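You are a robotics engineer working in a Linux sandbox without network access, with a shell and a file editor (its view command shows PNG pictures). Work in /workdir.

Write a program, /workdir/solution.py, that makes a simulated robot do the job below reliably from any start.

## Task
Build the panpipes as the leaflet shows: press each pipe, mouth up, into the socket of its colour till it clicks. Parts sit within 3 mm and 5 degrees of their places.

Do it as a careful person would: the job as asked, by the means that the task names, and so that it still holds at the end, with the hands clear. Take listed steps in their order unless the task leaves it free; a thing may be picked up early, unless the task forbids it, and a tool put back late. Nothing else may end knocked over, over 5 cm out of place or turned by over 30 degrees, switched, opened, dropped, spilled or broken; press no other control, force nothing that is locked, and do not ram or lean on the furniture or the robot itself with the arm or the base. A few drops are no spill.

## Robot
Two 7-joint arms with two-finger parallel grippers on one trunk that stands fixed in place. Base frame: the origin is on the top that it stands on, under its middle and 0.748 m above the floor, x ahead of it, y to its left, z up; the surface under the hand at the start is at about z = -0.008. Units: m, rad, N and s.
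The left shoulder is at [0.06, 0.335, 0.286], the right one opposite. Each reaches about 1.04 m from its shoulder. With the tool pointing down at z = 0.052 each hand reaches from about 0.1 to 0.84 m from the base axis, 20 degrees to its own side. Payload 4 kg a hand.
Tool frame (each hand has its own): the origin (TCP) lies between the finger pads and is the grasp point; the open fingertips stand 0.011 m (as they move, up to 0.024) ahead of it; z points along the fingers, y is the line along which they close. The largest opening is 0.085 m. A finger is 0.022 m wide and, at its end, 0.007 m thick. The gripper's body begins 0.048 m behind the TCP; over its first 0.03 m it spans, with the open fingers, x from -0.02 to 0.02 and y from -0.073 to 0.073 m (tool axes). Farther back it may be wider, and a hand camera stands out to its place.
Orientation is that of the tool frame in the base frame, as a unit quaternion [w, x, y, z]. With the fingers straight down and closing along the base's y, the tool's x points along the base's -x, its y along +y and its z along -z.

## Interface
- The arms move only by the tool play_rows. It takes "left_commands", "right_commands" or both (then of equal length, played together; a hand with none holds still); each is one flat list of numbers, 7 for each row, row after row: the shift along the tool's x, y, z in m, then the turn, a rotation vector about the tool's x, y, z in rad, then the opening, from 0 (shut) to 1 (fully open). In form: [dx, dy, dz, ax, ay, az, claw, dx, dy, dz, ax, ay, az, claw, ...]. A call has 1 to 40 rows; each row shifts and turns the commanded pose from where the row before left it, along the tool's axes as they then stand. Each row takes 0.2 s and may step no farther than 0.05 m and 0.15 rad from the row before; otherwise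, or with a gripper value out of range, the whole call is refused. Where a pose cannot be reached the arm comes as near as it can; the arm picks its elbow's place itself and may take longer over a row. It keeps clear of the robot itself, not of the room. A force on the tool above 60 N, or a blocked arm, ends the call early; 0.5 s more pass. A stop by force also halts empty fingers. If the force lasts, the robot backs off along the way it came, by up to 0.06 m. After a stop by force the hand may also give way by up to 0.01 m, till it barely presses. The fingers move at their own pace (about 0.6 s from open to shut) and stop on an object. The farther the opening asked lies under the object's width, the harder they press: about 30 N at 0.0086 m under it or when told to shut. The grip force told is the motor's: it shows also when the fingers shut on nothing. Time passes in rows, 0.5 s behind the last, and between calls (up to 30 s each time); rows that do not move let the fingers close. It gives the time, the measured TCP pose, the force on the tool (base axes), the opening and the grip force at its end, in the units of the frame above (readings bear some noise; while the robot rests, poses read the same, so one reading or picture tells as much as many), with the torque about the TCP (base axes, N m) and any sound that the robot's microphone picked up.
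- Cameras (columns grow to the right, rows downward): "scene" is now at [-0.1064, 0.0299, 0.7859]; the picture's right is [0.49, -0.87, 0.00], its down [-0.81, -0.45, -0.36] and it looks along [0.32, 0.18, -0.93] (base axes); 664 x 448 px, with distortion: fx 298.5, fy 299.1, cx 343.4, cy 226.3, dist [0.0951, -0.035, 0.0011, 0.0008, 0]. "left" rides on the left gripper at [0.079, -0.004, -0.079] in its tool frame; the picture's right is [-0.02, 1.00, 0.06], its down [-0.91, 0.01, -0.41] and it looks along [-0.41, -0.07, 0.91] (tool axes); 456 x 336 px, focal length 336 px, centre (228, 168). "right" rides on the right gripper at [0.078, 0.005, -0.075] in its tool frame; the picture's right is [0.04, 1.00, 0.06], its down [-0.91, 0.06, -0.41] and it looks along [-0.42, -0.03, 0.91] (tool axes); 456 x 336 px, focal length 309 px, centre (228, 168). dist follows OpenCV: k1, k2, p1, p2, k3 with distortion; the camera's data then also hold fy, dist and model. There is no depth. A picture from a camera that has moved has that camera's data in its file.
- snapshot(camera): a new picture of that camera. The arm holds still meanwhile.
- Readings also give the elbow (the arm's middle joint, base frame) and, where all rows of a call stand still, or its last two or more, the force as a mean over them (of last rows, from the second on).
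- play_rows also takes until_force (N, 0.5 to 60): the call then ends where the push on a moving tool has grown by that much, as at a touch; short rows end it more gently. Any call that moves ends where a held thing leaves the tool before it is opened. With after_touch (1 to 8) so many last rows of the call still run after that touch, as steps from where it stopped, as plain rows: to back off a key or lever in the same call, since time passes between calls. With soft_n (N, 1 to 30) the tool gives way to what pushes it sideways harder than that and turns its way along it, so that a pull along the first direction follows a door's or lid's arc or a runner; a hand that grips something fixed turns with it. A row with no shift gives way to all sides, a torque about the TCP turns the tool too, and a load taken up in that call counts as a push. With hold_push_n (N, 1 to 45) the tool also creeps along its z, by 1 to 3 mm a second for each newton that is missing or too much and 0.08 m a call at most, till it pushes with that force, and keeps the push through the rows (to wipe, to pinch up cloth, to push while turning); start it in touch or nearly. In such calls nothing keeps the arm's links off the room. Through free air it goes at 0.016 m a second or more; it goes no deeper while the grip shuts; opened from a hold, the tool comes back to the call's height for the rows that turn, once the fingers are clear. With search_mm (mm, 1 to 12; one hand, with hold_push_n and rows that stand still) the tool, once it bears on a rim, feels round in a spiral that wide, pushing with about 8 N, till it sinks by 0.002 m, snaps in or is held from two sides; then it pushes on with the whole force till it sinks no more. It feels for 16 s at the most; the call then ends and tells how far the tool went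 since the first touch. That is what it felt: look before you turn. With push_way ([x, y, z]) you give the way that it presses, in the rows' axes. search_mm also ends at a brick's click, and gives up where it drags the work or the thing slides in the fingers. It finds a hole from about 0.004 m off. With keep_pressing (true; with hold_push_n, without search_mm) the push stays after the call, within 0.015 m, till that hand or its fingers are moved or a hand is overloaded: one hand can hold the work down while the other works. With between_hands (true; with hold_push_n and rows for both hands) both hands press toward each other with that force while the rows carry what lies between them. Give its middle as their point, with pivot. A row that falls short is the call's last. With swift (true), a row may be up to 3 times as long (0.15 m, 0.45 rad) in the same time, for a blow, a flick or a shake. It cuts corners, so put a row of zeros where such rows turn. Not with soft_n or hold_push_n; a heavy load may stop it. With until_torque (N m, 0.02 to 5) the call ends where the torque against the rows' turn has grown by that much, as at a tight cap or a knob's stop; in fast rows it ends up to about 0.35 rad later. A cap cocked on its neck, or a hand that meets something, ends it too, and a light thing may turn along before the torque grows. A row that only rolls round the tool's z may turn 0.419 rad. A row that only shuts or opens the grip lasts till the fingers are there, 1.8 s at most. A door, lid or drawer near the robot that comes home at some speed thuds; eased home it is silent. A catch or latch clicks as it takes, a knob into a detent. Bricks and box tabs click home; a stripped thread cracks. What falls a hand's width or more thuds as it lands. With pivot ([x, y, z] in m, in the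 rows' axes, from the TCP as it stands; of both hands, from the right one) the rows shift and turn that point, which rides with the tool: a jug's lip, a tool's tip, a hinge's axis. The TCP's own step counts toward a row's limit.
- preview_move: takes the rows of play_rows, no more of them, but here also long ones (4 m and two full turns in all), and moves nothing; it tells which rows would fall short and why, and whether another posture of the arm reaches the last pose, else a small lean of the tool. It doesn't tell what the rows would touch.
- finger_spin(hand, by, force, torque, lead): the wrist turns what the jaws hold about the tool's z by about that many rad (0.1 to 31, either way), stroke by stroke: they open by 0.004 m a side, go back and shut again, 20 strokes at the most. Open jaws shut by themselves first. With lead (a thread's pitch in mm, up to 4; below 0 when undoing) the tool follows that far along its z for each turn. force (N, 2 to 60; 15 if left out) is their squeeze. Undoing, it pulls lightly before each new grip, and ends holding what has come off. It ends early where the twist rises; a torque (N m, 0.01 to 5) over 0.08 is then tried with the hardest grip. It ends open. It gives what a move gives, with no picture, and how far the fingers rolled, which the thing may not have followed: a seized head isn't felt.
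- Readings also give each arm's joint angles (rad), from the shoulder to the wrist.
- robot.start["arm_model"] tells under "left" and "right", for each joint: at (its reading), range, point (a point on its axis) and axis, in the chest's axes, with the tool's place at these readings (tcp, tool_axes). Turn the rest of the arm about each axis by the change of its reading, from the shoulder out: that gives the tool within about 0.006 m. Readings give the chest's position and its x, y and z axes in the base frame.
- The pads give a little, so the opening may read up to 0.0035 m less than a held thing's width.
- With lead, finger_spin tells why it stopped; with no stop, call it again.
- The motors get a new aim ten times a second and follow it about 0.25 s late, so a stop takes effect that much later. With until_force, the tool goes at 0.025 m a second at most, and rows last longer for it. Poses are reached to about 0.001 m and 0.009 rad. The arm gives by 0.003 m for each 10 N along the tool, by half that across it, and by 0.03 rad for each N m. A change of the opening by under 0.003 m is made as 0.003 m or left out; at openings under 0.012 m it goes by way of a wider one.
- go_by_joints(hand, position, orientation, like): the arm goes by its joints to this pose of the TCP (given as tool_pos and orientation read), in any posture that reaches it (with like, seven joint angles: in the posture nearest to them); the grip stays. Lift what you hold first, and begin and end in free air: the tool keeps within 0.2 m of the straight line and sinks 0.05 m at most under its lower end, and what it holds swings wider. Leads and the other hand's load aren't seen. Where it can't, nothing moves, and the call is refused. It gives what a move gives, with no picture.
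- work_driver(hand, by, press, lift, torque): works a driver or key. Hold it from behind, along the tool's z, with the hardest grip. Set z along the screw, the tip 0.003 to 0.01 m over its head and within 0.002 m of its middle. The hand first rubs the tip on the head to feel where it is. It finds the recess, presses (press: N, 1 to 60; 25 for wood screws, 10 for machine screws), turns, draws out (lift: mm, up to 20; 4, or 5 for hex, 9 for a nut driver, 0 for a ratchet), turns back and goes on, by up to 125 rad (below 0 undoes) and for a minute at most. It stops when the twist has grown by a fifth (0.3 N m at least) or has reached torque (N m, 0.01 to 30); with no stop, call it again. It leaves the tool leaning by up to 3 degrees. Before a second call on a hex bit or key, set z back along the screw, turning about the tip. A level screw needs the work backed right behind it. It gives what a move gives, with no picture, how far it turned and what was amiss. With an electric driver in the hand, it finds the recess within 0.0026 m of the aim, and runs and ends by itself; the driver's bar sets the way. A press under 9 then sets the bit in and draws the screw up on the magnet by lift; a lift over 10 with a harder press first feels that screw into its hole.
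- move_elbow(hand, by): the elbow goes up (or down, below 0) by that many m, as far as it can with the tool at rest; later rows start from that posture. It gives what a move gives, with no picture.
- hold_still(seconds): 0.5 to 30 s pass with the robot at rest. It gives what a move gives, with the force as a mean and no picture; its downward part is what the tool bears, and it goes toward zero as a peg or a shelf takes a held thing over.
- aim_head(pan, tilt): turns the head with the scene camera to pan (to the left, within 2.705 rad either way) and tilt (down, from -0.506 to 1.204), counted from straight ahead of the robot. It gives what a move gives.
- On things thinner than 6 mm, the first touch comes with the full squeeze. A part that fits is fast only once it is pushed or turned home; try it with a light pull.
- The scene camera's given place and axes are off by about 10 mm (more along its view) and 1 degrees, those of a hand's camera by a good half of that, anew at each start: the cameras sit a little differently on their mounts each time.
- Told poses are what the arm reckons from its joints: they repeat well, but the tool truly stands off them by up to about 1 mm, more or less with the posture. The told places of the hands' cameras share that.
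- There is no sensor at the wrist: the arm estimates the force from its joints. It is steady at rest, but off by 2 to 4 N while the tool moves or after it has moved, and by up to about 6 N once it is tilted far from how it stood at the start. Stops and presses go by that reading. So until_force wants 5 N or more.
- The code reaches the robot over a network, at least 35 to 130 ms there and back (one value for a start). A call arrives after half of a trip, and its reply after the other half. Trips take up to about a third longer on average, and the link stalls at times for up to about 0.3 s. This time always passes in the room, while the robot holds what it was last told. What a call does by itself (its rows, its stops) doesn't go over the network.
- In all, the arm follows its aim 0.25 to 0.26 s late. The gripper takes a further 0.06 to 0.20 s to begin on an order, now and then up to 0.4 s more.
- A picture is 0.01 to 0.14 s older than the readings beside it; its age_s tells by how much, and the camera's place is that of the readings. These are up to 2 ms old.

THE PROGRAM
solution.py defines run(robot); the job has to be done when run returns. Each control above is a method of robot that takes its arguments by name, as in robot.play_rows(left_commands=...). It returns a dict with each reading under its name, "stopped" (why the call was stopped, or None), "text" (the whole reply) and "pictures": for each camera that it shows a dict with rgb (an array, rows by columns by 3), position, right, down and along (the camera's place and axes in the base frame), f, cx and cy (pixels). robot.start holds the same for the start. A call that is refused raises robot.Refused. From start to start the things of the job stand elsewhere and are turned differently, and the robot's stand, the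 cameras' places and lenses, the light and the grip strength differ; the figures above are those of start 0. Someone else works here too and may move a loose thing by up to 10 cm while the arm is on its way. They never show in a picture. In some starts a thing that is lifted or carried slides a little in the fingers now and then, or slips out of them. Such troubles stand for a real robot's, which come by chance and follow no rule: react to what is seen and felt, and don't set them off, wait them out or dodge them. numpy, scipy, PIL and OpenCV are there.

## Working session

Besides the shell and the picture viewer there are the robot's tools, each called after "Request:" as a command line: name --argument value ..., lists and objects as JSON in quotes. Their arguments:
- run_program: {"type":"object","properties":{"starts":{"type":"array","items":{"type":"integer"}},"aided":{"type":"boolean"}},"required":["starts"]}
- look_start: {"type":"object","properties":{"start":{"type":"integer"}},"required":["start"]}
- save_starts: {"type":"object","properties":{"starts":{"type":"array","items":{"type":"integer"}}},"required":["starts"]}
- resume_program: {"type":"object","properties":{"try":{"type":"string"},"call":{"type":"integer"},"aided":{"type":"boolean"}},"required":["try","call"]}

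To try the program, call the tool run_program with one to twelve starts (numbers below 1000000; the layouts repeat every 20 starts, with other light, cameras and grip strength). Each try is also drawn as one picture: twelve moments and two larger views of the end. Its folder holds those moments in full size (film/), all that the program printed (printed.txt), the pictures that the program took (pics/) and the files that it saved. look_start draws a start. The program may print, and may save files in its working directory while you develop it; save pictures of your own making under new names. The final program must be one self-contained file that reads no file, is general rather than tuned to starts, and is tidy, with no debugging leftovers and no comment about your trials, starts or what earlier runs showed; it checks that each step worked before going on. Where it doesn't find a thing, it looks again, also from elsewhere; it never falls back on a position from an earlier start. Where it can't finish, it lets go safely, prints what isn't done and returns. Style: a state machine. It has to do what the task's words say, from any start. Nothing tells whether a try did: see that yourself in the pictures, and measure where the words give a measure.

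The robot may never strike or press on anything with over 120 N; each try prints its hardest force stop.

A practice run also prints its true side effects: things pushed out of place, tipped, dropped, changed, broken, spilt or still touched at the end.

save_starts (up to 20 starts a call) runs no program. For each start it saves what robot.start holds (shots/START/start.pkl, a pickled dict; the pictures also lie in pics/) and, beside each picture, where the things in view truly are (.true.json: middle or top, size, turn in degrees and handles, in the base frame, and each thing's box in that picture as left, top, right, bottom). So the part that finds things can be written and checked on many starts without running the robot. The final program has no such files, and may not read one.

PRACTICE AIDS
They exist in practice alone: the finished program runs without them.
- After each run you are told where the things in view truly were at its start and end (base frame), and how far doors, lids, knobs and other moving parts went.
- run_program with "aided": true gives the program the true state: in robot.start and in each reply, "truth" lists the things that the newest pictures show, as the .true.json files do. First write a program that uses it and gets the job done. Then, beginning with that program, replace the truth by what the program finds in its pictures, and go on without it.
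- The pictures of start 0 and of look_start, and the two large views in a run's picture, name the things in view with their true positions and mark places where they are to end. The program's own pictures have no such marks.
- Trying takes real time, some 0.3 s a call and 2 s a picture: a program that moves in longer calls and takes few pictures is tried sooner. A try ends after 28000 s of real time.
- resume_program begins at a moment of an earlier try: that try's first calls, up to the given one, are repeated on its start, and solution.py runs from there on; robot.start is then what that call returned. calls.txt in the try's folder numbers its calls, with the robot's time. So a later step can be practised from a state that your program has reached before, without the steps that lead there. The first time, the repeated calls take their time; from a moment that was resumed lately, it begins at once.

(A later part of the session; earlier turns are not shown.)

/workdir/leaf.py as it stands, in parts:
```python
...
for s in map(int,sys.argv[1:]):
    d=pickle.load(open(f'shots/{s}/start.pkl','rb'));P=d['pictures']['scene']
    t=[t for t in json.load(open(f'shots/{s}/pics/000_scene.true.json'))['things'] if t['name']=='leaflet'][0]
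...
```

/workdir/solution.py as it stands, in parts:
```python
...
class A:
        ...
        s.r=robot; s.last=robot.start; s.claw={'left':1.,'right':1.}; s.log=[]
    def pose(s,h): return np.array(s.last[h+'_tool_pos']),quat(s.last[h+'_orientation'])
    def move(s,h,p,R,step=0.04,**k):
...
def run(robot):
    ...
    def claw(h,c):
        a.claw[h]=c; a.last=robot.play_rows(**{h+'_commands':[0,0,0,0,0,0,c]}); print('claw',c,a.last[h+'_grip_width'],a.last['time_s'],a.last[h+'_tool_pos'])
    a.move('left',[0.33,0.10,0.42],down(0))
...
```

View /tmp/m.png

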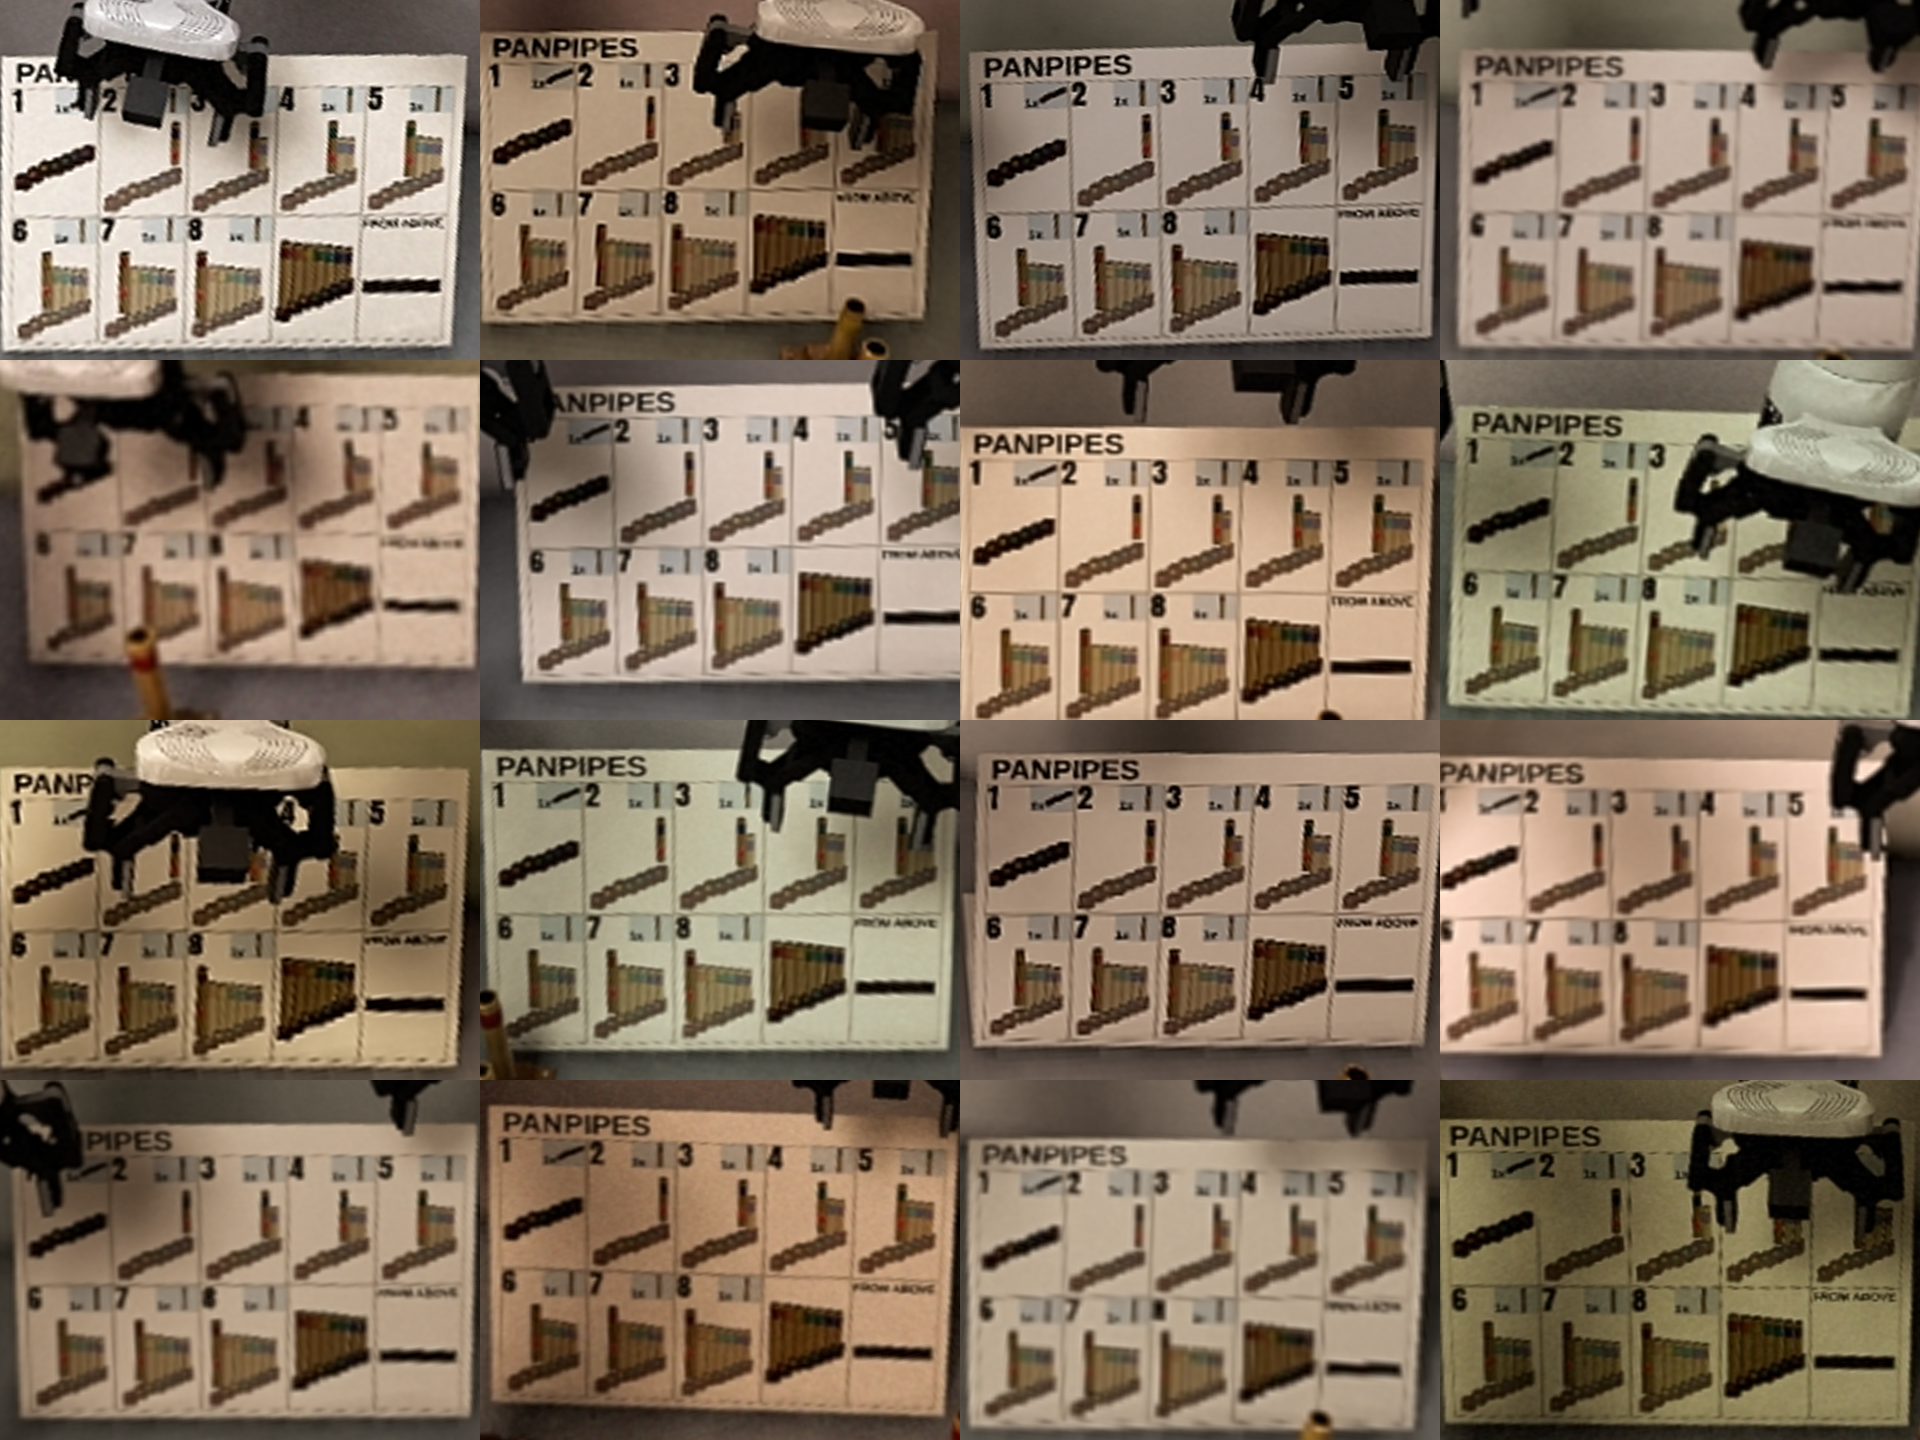

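```bash
mkdir -p /workdir/src; cd /workdir; cat > src/00_head.py <<'E'
import itertools

import cv2
import numpy as np
from scipy import ndimage
from scipy.optimize import least_squares
from scipy.spatial.transform import Rotation

UP = np.array([0.0, 0.0, 1.0])
HANDS = {"left": 1.0, "right": -1.0}


def unit(v):
    return v / np.linalg.norm(v)


def turn(rotvec):
    return Rotation.from_rotvec(rotvec).as_matrix()


def rotvec(matrix):
    return Rotation.from_matrix(matrix).as_rotvec()


def wrap(angle):
    return (angle + np.pi) % (2 * np.pi) - np.pi


def heading(v):
    return np.arctan2(v[1], v[0])


def level(angle):
    return np.array([np.cos(angle), np.sin(angle), 0.0])


def tool_axes(side, lean=0.0):
    """Fingers down, the camera on the compass side given; the hand leans toward that side."""
    return turn(UP * side) @ turn([0, lean, 0]) @ np.diag([1.0, -1.0, -1.0])

E
cat > src/20_rings.py <<'E'

# ---------------------------------------------------------------- pictures

class View:
    """A hand camera's picture and the level, dark, round openings in it."""

    def __init__(self, hand, picture):
        self.hand = hand
        self.rgb = np.asarray(picture["rgb"], np.float32)
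        self.position = np.array(picture["position"], float)
        self.axes = np.array([picture["right"], picture["down"], picture["along"]], float).T
        self.f = picture["f"]
        self.middle = np.array([picture["cx"], picture["cy"]]) - 0.5
        self.grey = self.rgb @ np.array([0.6, 0.35, 0.05], np.float32)

    def camera(self, mount):
        """Place and axes of the camera, corrected by the mount's shift and turn."""
        return self.position + self.axes @ mount[:3], self.axes @ turn(mount[3:])

    def pixels(self, rays):
        return self.middle + self.f * rays[..., :2] / np.maximum(rays[..., 2:], 1e-6)

    def project(self, points, mount):
        position, axes = self.camera(mount)
        return self.pixels((points - position) @ axes)

    def ray(self, pixel, mount):
        return unit(self.camera(mount)[1] @ np.append((pixel - self.middle) / self.f, 1.0))

    def sample(self, pixels, image=None):
        image = self.grey if image is None else image
        pixels = np.asarray(pixels, np.float32)
        return cv2.remap(image, pixels[..., 0], pixels[..., 1], cv2.INTER_CUBIC,
                         borderMode=cv2.BORDER_REPLICATE)

    def inside(self, pixels, margin=1):
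        rows, columns = self.grey.shape
        return np.all((pixels > margin) & (pixels < np.array([columns, rows]) - 1 - margin), axis=-1)

    def plan_pixels(self, plan):
        """Pixels of points in the plan: the picture as if taken straight down, where level
        circles are true circles."""
        rays = np.concatenate([plan, np.full(plan.shape[:-1] + (1,), -self.f)], axis=-1)
        return self.pixels(rays @ self.axes)

    def find_rings(self):
        rows, columns = self.grey.shape
        corners = np.array([self.ray(np.array(c), np.zeros(6))
                            for c in itertools.product((0, columns), (0, rows))])
        corners = self.f * np.clip(corners[:, :2] / np.maximum(-corners[:, 2:], 0.05), -1.1, 1.1)
        low, high = corners.min(0), corners.max(0)
        plan = np.dstack(np.meshgrid(np.arange(low[0], high[0]), np.arange(low[1], high[1])))
        pixels = self.plan_pixels(plan)
        image = np.log(np.maximum(cv2.GaussianBlur(self.sample(pixels), (0, 0), 1.0), 0) + 6)
        gx, gy = (cv2.Sobel(image, cv2.CV_32F, *d) / 8 for d in ((1, 0), (0, 1)))
        weight = (self.inside(pixels) / (np.hypot(gx, gy) + 0.03)).astype(np.float32)
        radii = 3.6 * 1.11 ** np.arange(20)
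        scores = []
        for radius in radii:
            x, y = np.meshgrid(*[np.arange(-int(radius + 3), int(radius + 3) + 1)] * 2)
            r = np.hypot(x, y) + 1e-9
            ring = np.exp(-0.5 * ((r - radius) / 0.7) ** 2)
            ring /= ring.sum() * r
            scores.append(cv2.filter2D(gx * weight, -1, ring * x) + cv2.filter2D(gy * weight, -1, ring * y))
        best, which = np.max(scores, axis=0), np.argmax(scores, axis=0)
        peaks = np.argwhere((best > 0.42) & (best == cv2.dilate(best, np.ones((9, 9)))))
        rings = [self.fit_ring(plan[i, j], radii[which[i, j]]) for i, j in peaks]
        return [ring for ring in rings if ring]

    def fit_ring(self, centre, radius):
        angles = np.linspace(0, 2 * np.pi, 48, endpoint=False)
        spokes = np.stack([np.cos(angles), np.sin(angles)], axis=1)
        steps = np.arange(-2.5, 2.6, 0.25)
        design = np.column_stack([spokes, np.ones(len(spokes))])
        for _ in range(3):
            pixels = self.plan_pixels(centre + spokes[:, None] * (radius + steps)[None, :, None])
            profile = np.sqrt(np.maximum(self.sample(pixels), 0) + 4)
            slope = ndimage.gaussian_filter(profile, (0.8, 2.5), (0, 1), mode=("wrap", "nearest"))
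            crest = np.maximum(slope - 0.7 * slope.max(1, keepdims=True), 0) + 1e-9
            edge = crest @ steps / crest.sum(1)
            strength = slope.max(1) * self.inside(pixels).all(1)
            strength = np.clip(strength / max(np.median(strength), 1e-3), 0, 1)
            weight = strength
            for _ in range(6):
                fit = np.linalg.lstsq(design * weight[:, None], edge * weight, rcond=None)[0]
                miss = edge - design @ fit
                weight = strength / np.sqrt(1 + (miss / 0.35) ** 4)
            centre, radius = centre + fit[:2], radius + fit[2]
        support = np.mean((np.abs(miss) < 0.35 + 0.02 * radius) & (strength > 0.25))
        if support < 0.7 or radius < 3:
            return None
        hole, rim = (np.median(self.sample(self.plan_pixels(centre + spokes[None] * r), self.rgb)[0], axis=0)
                     for r in (0.6 * radius, 1.12 * radius + 0.6))
        return {"pixel": self.plan_pixels(centre), "spread": radius / self.f,
                "support": support, "hole": hole, "rim": rim}

E
cat src/00_head.py src/20_rings.py > lib0.py
cat > t_rings.py <<'E'
import pickle,sys,time
from lib0 import *
log=pickle.load(open('runs/004_start1/log.pkl','rb'))
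o=[];V=[]
for h,r,_ in log:
    if h=='scene':continue
    v=View(h,r['pictures'][h]);t=time.time();v.rings=v.find_rings();print(h,len(v.rings),round(time.time()-t,2));V.append(v)
    im=cv2.resize((255*(v.rgb[...,::-1]/255)**.6).astype('u1'),None,fx=1.1,fy=1.1)
    for g in v.rings:
        p=(g['pixel']*1.1).astype(int);cv2.circle(im,tuple(p),2,(0,255,0),-1);cv2.putText(im,'%.2f'%g['support'],tuple(p+[8,0]),0,.4,(255,255,0))
    o.append(im)
while len(o)%4:o.append(o[0]*0)
cv2.imwrite('/tmp/m.png',np.vstack([np.hstack(o[i:i+4]) for i in range(0,len(o),4)]))
pickle.dump(V,open('/tmp/V.pkl','wb'))
E
python3 t_rings.py
```

```text
right 8 0.75
right 4 0.6
right 7 0.61
right 15 0.71
right 14 0.72
right 7 0.6
right 11 0.64
right 8 0.57
right 5 0.51
right 3 0.4
right 7 0.61
left 6 0.65
left 8 0.56
left 7 0.44
```

View /tmp/m.png

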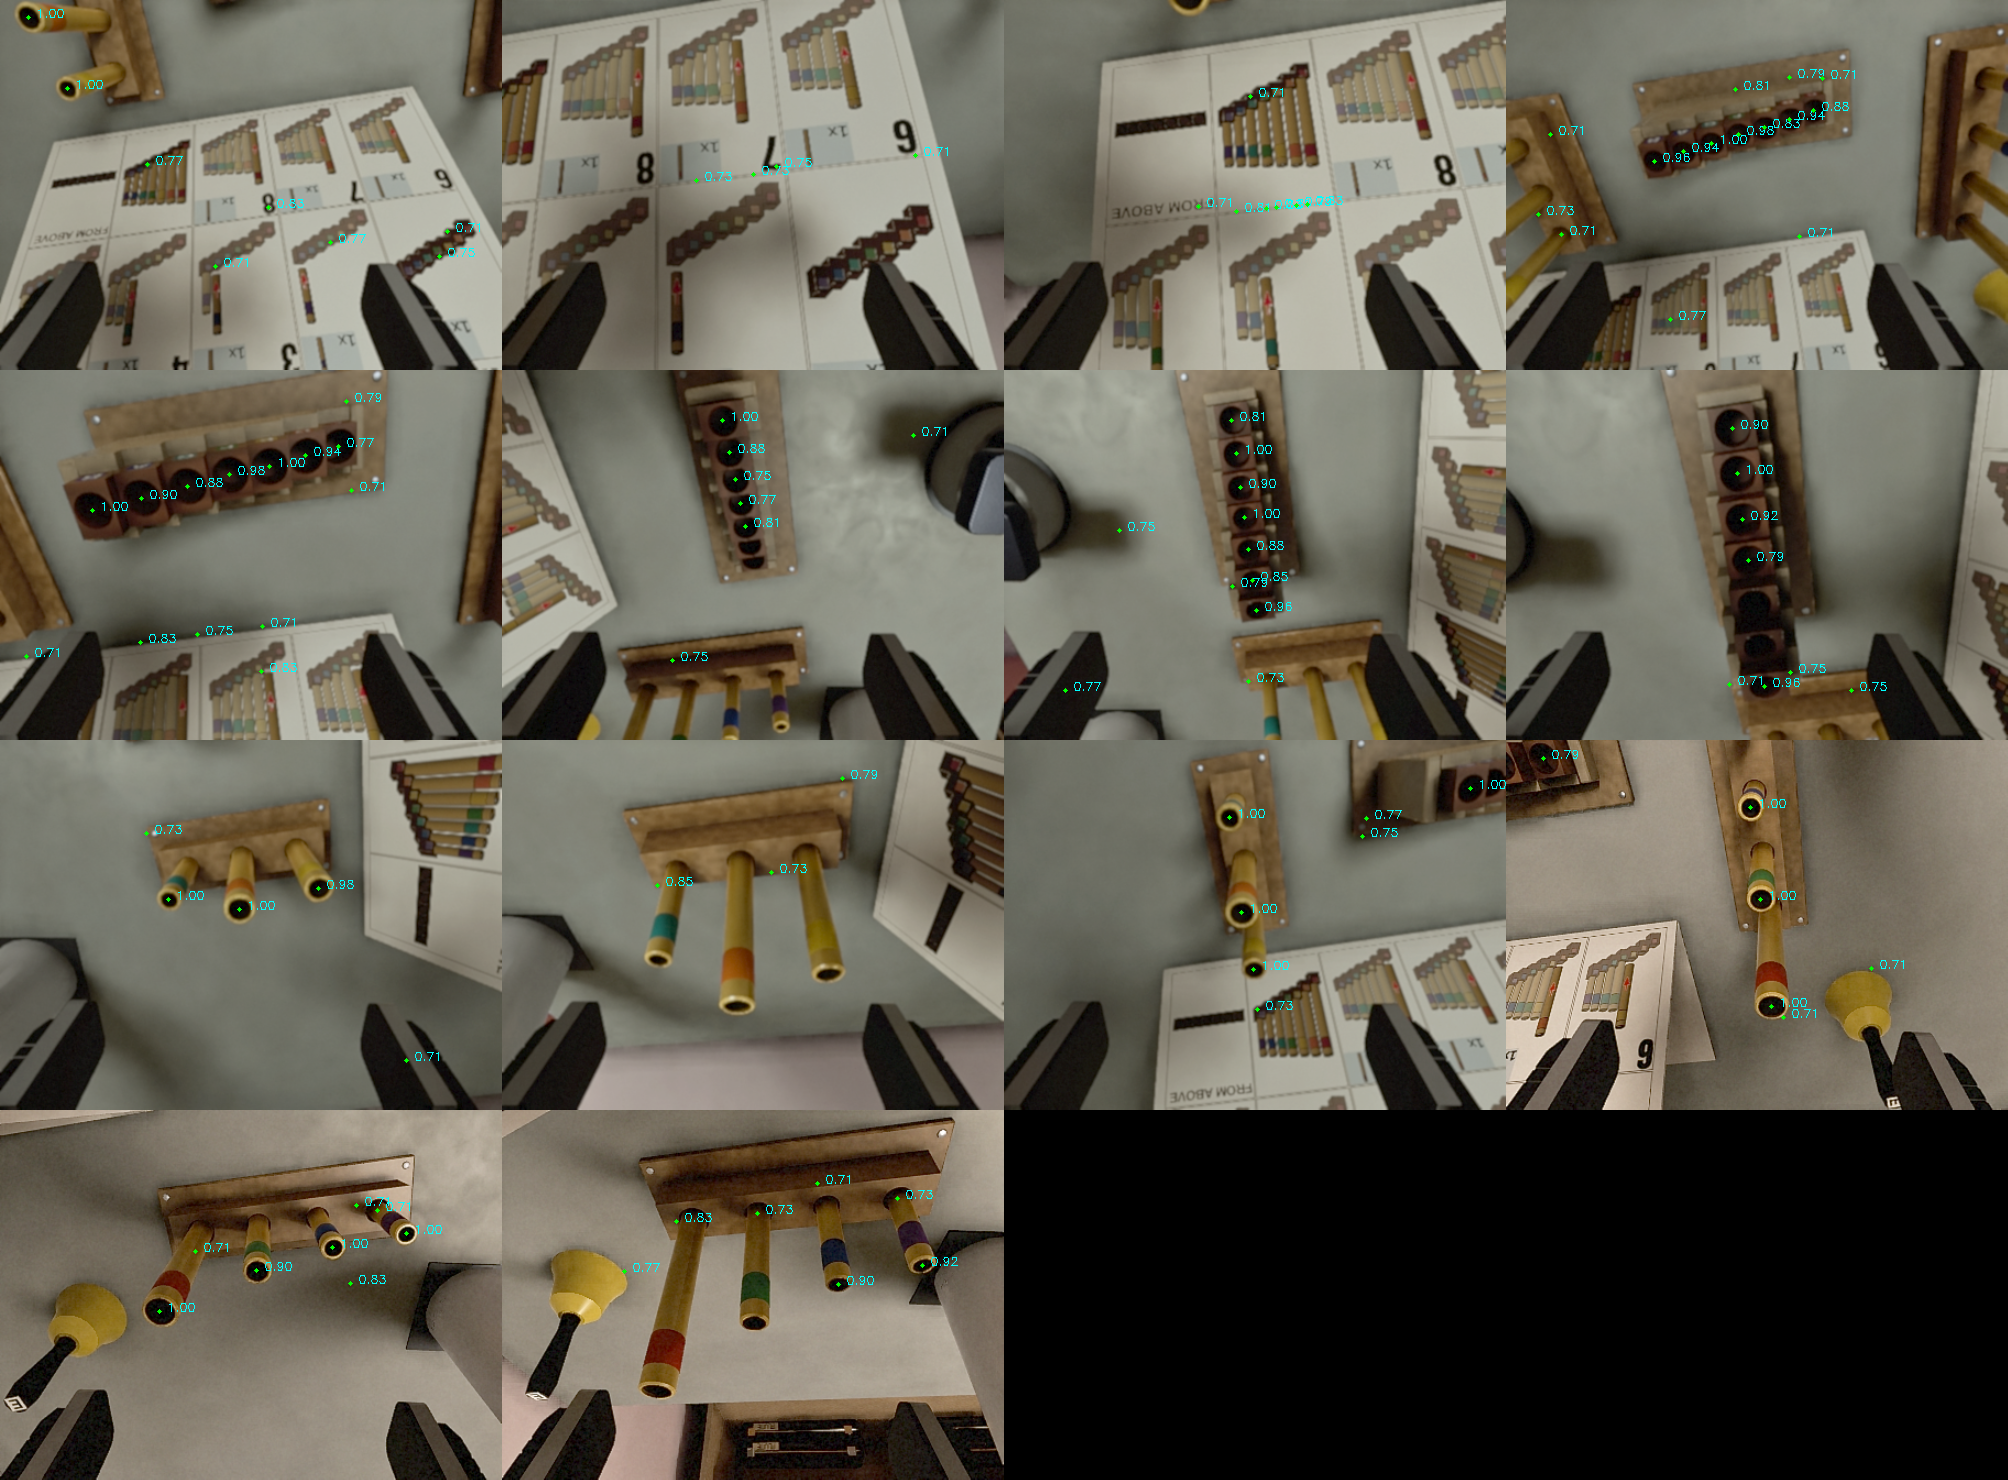

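```bash
cd /workdir; cat > src/10_arm.py <<'E'

# ---------------------------------------------------------------- arms

WRIST_BACK = 0.31               # from the TCP back to the wrist joint
UPPER_ARM, FOREARM = 0.421, 0.314
FULL_OPENING = 0.085
FREE_Z = 0.36                   # a TCP this high passes over all that stands on the top


class Trouble(Exception):
    """A step did not work out."""


class Arm:
    """One arm: keeps the commanded pose and turns poses into rows."""

    def __init__(self, robot, hand):
        self.robot, self.hand = robot, hand
        self.model = robot.start["arm_model"][hand]
        self.chest = np.array(robot.start["chest position"])
        self.shoulder = self.chest + np.append(self.model["point"][0][:2], self.model["point"][1][2])
        self.reply = robot.start
        self.opening = FULL_OPENING
        self.aim = self.pose

    def read(self, name):
        return np.array(self.reply[f"{self.hand}_{name}"], float)

    @property
    def pose(self):
        return self.read("tool_pos"), Rotation.from_quat(np.roll(self.read("orientation"), -1)).as_matrix()

    def joints_at(self, position, axes):
        """Wrist and elbow for a pose, with the elbow up."""
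        wrist = position - WRIST_BACK * axes[:, 2]
        span = np.linalg.norm(wrist - self.shoulder)
        line = (wrist - self.shoulder) / span
        along = np.clip((UPPER_ARM ** 2 - FOREARM ** 2 + span ** 2) / (2 * span), 0, UPPER_ARM)
        elbow = self.shoulder + along * line + np.sqrt(UPPER_ARM ** 2 - along ** 2) * unit(UP - line[2] * line)
        return wrist, elbow

    def twist(self, position, axes):
        """How far the last joint is from the middle of its range, counted about the vertical."""
        wrist, elbow = self.joints_at(position, axes)
        return heading((wrist - elbow) @ axes)

    def slack(self, position, axes):
        """The least angle that the elbow and the wrist have left at a pose."""
        wrist, elbow = self.joints_at(position, axes)
        cosine = (np.sum((wrist - self.shoulder) ** 2) - UPPER_ARM ** 2 - FOREARM ** 2) / (2 * UPPER_ARM * FOREARM)
        fold = np.arccos(np.clip(cosine, -1, 1))
        bend = np.arccos(np.clip(unit(wrist - elbow) @ axes[:, 2], -1, 1))
        limits = np.array(self.model["range"])[:, 1]
        return min(limits[3] - fold, fold - 0.4, limits[5] - bend, bend - 0.2,
                   limits[6] - abs(self.twist(position, axes)))

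    def posture(self, position, axes):
        """Joint angles for a pose, with the elbow up."""
        points, spindles = np.array(self.model["point"]), np.array(self.model["axis"])
        elbow = self.joints_at(position, axes)[1]

        def misses(angles):
            spin, shift = np.eye(3), self.chest
            for joint, change in enumerate(angles - self.model["at"]):
                if joint == 3:
                    elbow_miss = spin @ points[3] + shift - elbow
                step = turn(unit(spindles[joint]) * change)
                spin, shift = spin @ step, shift + spin @ (points[joint] - step @ points[joint])
            tool = spin @ np.array(self.model["tool_axes"]).T
            return np.concatenate([spin @ self.model["tcp"] + shift - position, 0.2 * (tool - axes).ravel(),
                                   0.3 * elbow_miss, 0.03 * angles[[2, 4]]])

        seeds = ([swing, 0.2, 0, 1.6, 0, 1.2, roll] for swing in (-0.8, 0.8) for roll in (-1.5, 1.5))
        return wrap(min((least_squares(misses, seed, max_nfev=25) for seed in seeds), key=lambda fit: fit.cost).x)

    def rows(self, path, step=0.04, turn_step=0.14):
        position, axes = self.aim
        rows = []
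        for next_position, next_axes in path:
            shift, spin = next_position - position, rotvec(axes.T @ next_axes)
            count = int(max(1, np.ceil(np.linalg.norm(shift) / step), np.ceil(np.linalg.norm(spin) / turn_step)))
            for i in range(count):
                local = shift @ axes @ turn(spin * i / count) / count
                rows.append([*local, *spin / count, self.opening / FULL_OPENING])
            position, axes = next_position, next_axes
        return rows

    def commands(self, rows):
        return {f"{self.hand}_commands": [float(value) for row in rows for value in row]}

    def play(self, rows, **options):
        """Plays rows; tells whether all of them ran."""
        for first in range(0, len(rows), 40):
            self.reply = self.robot.play_rows(**self.commands(rows[first:first + 40]), **options)
            if self.reply["stopped"]:
                self.aim = self.pose
                return False
            for row in rows[first:first + 40]:
                self.aim = self.aim[0] + self.aim[1] @ row[:3], self.aim[1] @ turn(row[3:6])
        return True

    def reaches(self, path):
        rows = self.rows(path, step=0.2, turn_step=0.6)
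        return "fall short" not in self.robot.preview_move(**self.commands(rows))["text"]

    def is_at(self, position, axes, within=0.004):
        now, now_axes = self.pose
        return np.linalg.norm(now - position) < within and np.linalg.norm(rotvec(now_axes.T @ axes)) < 8 * within

    def follow(self, path, **steps):
        """Moves through free air and checks that the hand arrived."""
        if not (self.play(self.rows(path, **steps)) and self.is_at(*path[-1])):
            self.aim = self.pose
            raise Trouble(f"the {self.hand} hand did not arrive ({self.reply['stopped']})")

    def sweep(self, start, end):
        """A straight path that turns about the vertical the way the last joint allows."""
        bearings = [heading(self.joints_at(*pose)[0] - self.shoulder) for pose in (start, end)]
        wanted = self.twist(*end) - self.twist(*start) + bearings[1] - bearings[0]
        swing = wanted + wrap(heading(end[1][:, 1]) - heading(start[1][:, 1]) - wanted)
        tip = rotvec((turn(UP * swing) @ start[1]).T @ end[1])
        shares = np.linspace(0, 1, int(abs(swing) / 0.5) + 2)[1:]
        return [(start[0] + (end[0] - start[0]) * s, turn(UP * swing * s) @ start[1] @ turn(tip * s)) for s in shares]

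    def rise(self, height):
        position, axes = self.aim
        if position[2] < height - 0.002:
            self.follow([(np.append(position[:2], height), axes)])

    def repose(self, position, axes):
        """Goes by the joints, high over the top, to a pose with the elbow up."""
        self.rise(FREE_Z)
        position = np.append(position[:2], max(position[2], FREE_Z))
        quaternion = np.roll(Rotation.from_matrix(axes).as_quat(), 1)
        try:
            self.reply = self.robot.go_by_joints(hand=self.hand, position=position.tolist(),
                                                 orientation=quaternion.tolist(),
                                                 like=self.posture(position, axes).tolist())
        except self.robot.Refused as refusal:
            raise Trouble(f"the {self.hand} arm finds no way: {refusal}") from refusal
        self.aim = self.pose
        if not self.is_at(position, axes, 0.01):
            raise Trouble(f"the {self.hand} hand did not arrive ({self.reply['stopped']})")

    def travel(self, position, axes, over):
        """Goes up to the height `over`, across, and down to the pose."""
        start = np.append(self.aim[0][:2], max(self.aim[0][2], over)), self.aim[1]
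        end = np.append(position[:2], max(position[2], over)), axes
        path = [start] + self.sweep(start, end) + [(position, axes)]
        if not self.reaches(path):
            self.repose(position, axes)
            path = path[-1:]
            if not self.reaches(path):
                raise Trouble(f"the {self.hand} arm does not reach")
        self.follow(path)

    def grip(self, opening):
        self.opening = opening
        self.play(self.rows([self.aim]))
        return float(self.read("grip_width"))

    def park(self):
        position = self.shoulder + [0.30, 0.16 * HANDS[self.hand], 0.16]
        if np.linalg.norm(self.aim[0] - position) > 0.01:
            self.repose(position, tool_axes(-0.5 * HANDS[self.hand]))

E
cat > src/dbg.py <<'E'

import pickle, time
class Tap:
    """Debug wrapper that logs every call."""
    def __init__(s, robot):
        s.robot=robot; s.start=robot.start; s.Refused=robot.Refused; s.log=[('start',{},robot.start)]; s.n=0; s.quiet=False; s.truth={}
        s.note(robot.start)
    def note(s,r):
        for t in r.get('truth',[]) or []: s.truth[t['name']]=t
    def __getattr__(s,name):
        f=getattr(s.robot,name)
        def g(**k):
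            s.n+=1
            try: r=f(**k)
            except s.Refused as e:
                print(' #',s.n,name,'REFUSED',e); raise
            s.log.append((name,k,r)); s.note(r)
            h=k.get('hand') or ('left' if 'left_commands' in k else 'right')
            opt={a:b for a,b in k.items() if 'commands' not in a and a not in('hand','position','orientation','like')}
            if name=='preview_move':
                if 'fall short' in r['text']: print(' #',s.n,'preview',r['text'])
            elif name=='snapshot': print(' #',s.n,'snap',k['camera'])
            else:
                extra=[l for l in r['text'].split('\n') if not l.startswith(('left_','right_','time_s','chest','head pan','left joints allow','right joints allow'))]
                print(' #',s.n,'%.1f'%r['time_s'],name[:4],h[0],r[h+'_tool_pos'],'F',r[h+'_force'],'T',r[h+'_ft_torque'],'w',r[h+'_grip_width'],r[h+'_grasp_force'],'q',np.round(r[h+'_joint angles'],2).tolist(),opt or '',extra or '')
            return r
        return g
    def save(s): pickle.dump(s.log,open('log.pkl','wb'))
E
cat > src/x_collect.py <<'E'

def run(robot):
    robot=Tap(robot)
    try: go(robot)
    finally: robot.save()
def go(robot):
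    arms={h:Arm(robot,h) for h in HANDS}
    sh=np.array(robot.truth['panpipe shoe']['centre'])+[0,0,0.012]
    for a in arms.values(): a.park()
    for h,s in HANDS.items():
        a=arms[h]
        p,R=Arm(robot,h).pose; P=robot.start['pictures'][h]
        cam=(P['position']-p)@R; along=P['along']@R
        R=tool_axes(-s*np.pi/2)
        for x,y in ((0.29,0.12),(0.21,0.02),(0.30,-0.08),(0.22,-0.2)):
            a.travel(np.array([x,y*s,0.42])-R@cam,R,0.33); robot.snapshot(camera=h)
        az=heading(sh-a.shoulder)
        for tw,lean in ((0,-0.2),(-1.1,-0.6),(-2.2,0),(-1.0,0.1),(0.9,0),(1.3,-0.6),(2.3,-0.1)):
            R=tool_axes(az+s*tw,lean); p=sh-R@(cam+0.24*along)
            print(h,tw,lean,p.round(3),'slack',round(a.slack(p,R),2),'twist',round(a.twist(p,R),2))
            if a.slack(p,R)<0.05 or not a.reaches(a.sweep(a.aim,(p,R))): continue
            a.travel(p,R,0.24); robot.snapshot(camera=h)
        a.park()
E
cat src/00_head.py src/10_arm.py src/20_rings.py src/dbg.py src/x_collect.py > solution.py
python3 - <<'E'
import pickle,time
from solution import *
class R: pass
r=R(); r.start=pickle.load(open('shots/1/start.pkl','rb'))
for h in HANDS:
    a=Arm(r,h); t=time.time(); print(a.posture(*a.pose).round(2), a.read('joint angles'), a.twist(*a.pose), a.slack(*a.pose),time.time()-t)
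    print(a.pose[1].round(2), tool_axes(np.pi).round(2))
    for side,lean in((0,0),(1,0),(1,.5)):
        p,A=np.array([.3,0,.3]),tool_axes(side,lean)
        print(a.posture(p,A).round(2),a.twist(p,A),heading(p-a.shoulder),A[:,2])
E
```

```text
[ 0.34  0.13  0.02  1.46 -0.    1.56  2.82] [-0.578  0.346 -1.29   1.429  0.332  1.611  2.461] -2.81152253816434 0.24280746183566038 0.03569507598876953
[[-1.  0.  0.]
 [ 0.  1.  0.]
 [ 0.  0. -1.]] [[-1.  0.  0.]
 [ 0.  1.  0.]
 [ 0.  0. -1.]]
[ 0.96  0.25  0.03  1.59 -0.01  1.3  -0.93] 0.9418018707488518 -0.9418018707488518 [ 0.  0. -1.]
[ 0.96  0.25  0.03  1.59 -0.01  1.3  -1.93] 1.9418018707488518 -0.9418018707488518 [ 0.  0. -1.]
[ 0.53  0.22 -0.05  1.75 -0.52  1.21 -1.38] 1.3652256121563298 -0.9418018707488518 [-0.25903472 -0.40342268 -0.87758256]
[ 0.68  0.19  0.03  1.54 -0.    1.41  2.48] [ 0.405  0.204 -0.323  1.534  0.065  1.414  2.41 ] 2.4737825603945245 0.5805474396054757 0.02589869499206543
[[-1.  0.  0.]
 [ 0.  1.  0.]
 [ 0.  0. -1.]] [[-1.  0.  0.]
 [ 0.  1.  0.]
 [ 0.  0. -1.]]
[ 0.96  0.25  0.03  1.59 -0.01  1.3  -0.93] -0.9418018707488518 0.9418018707488518 [ 0.  0. -1.]
[ 0.96  0.25  0.03  1.59 -0.01  1.3   0.07] 0.05819812925114821 0.9418018707488518 [ 0.  0. -1.]
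[0.97 0.63 0.03 1.12 0.01 1.89 0.06] 0.04435016003120811 0.9418018707488518 [-0.25903472 -0.40342268 -0.87758256]
```

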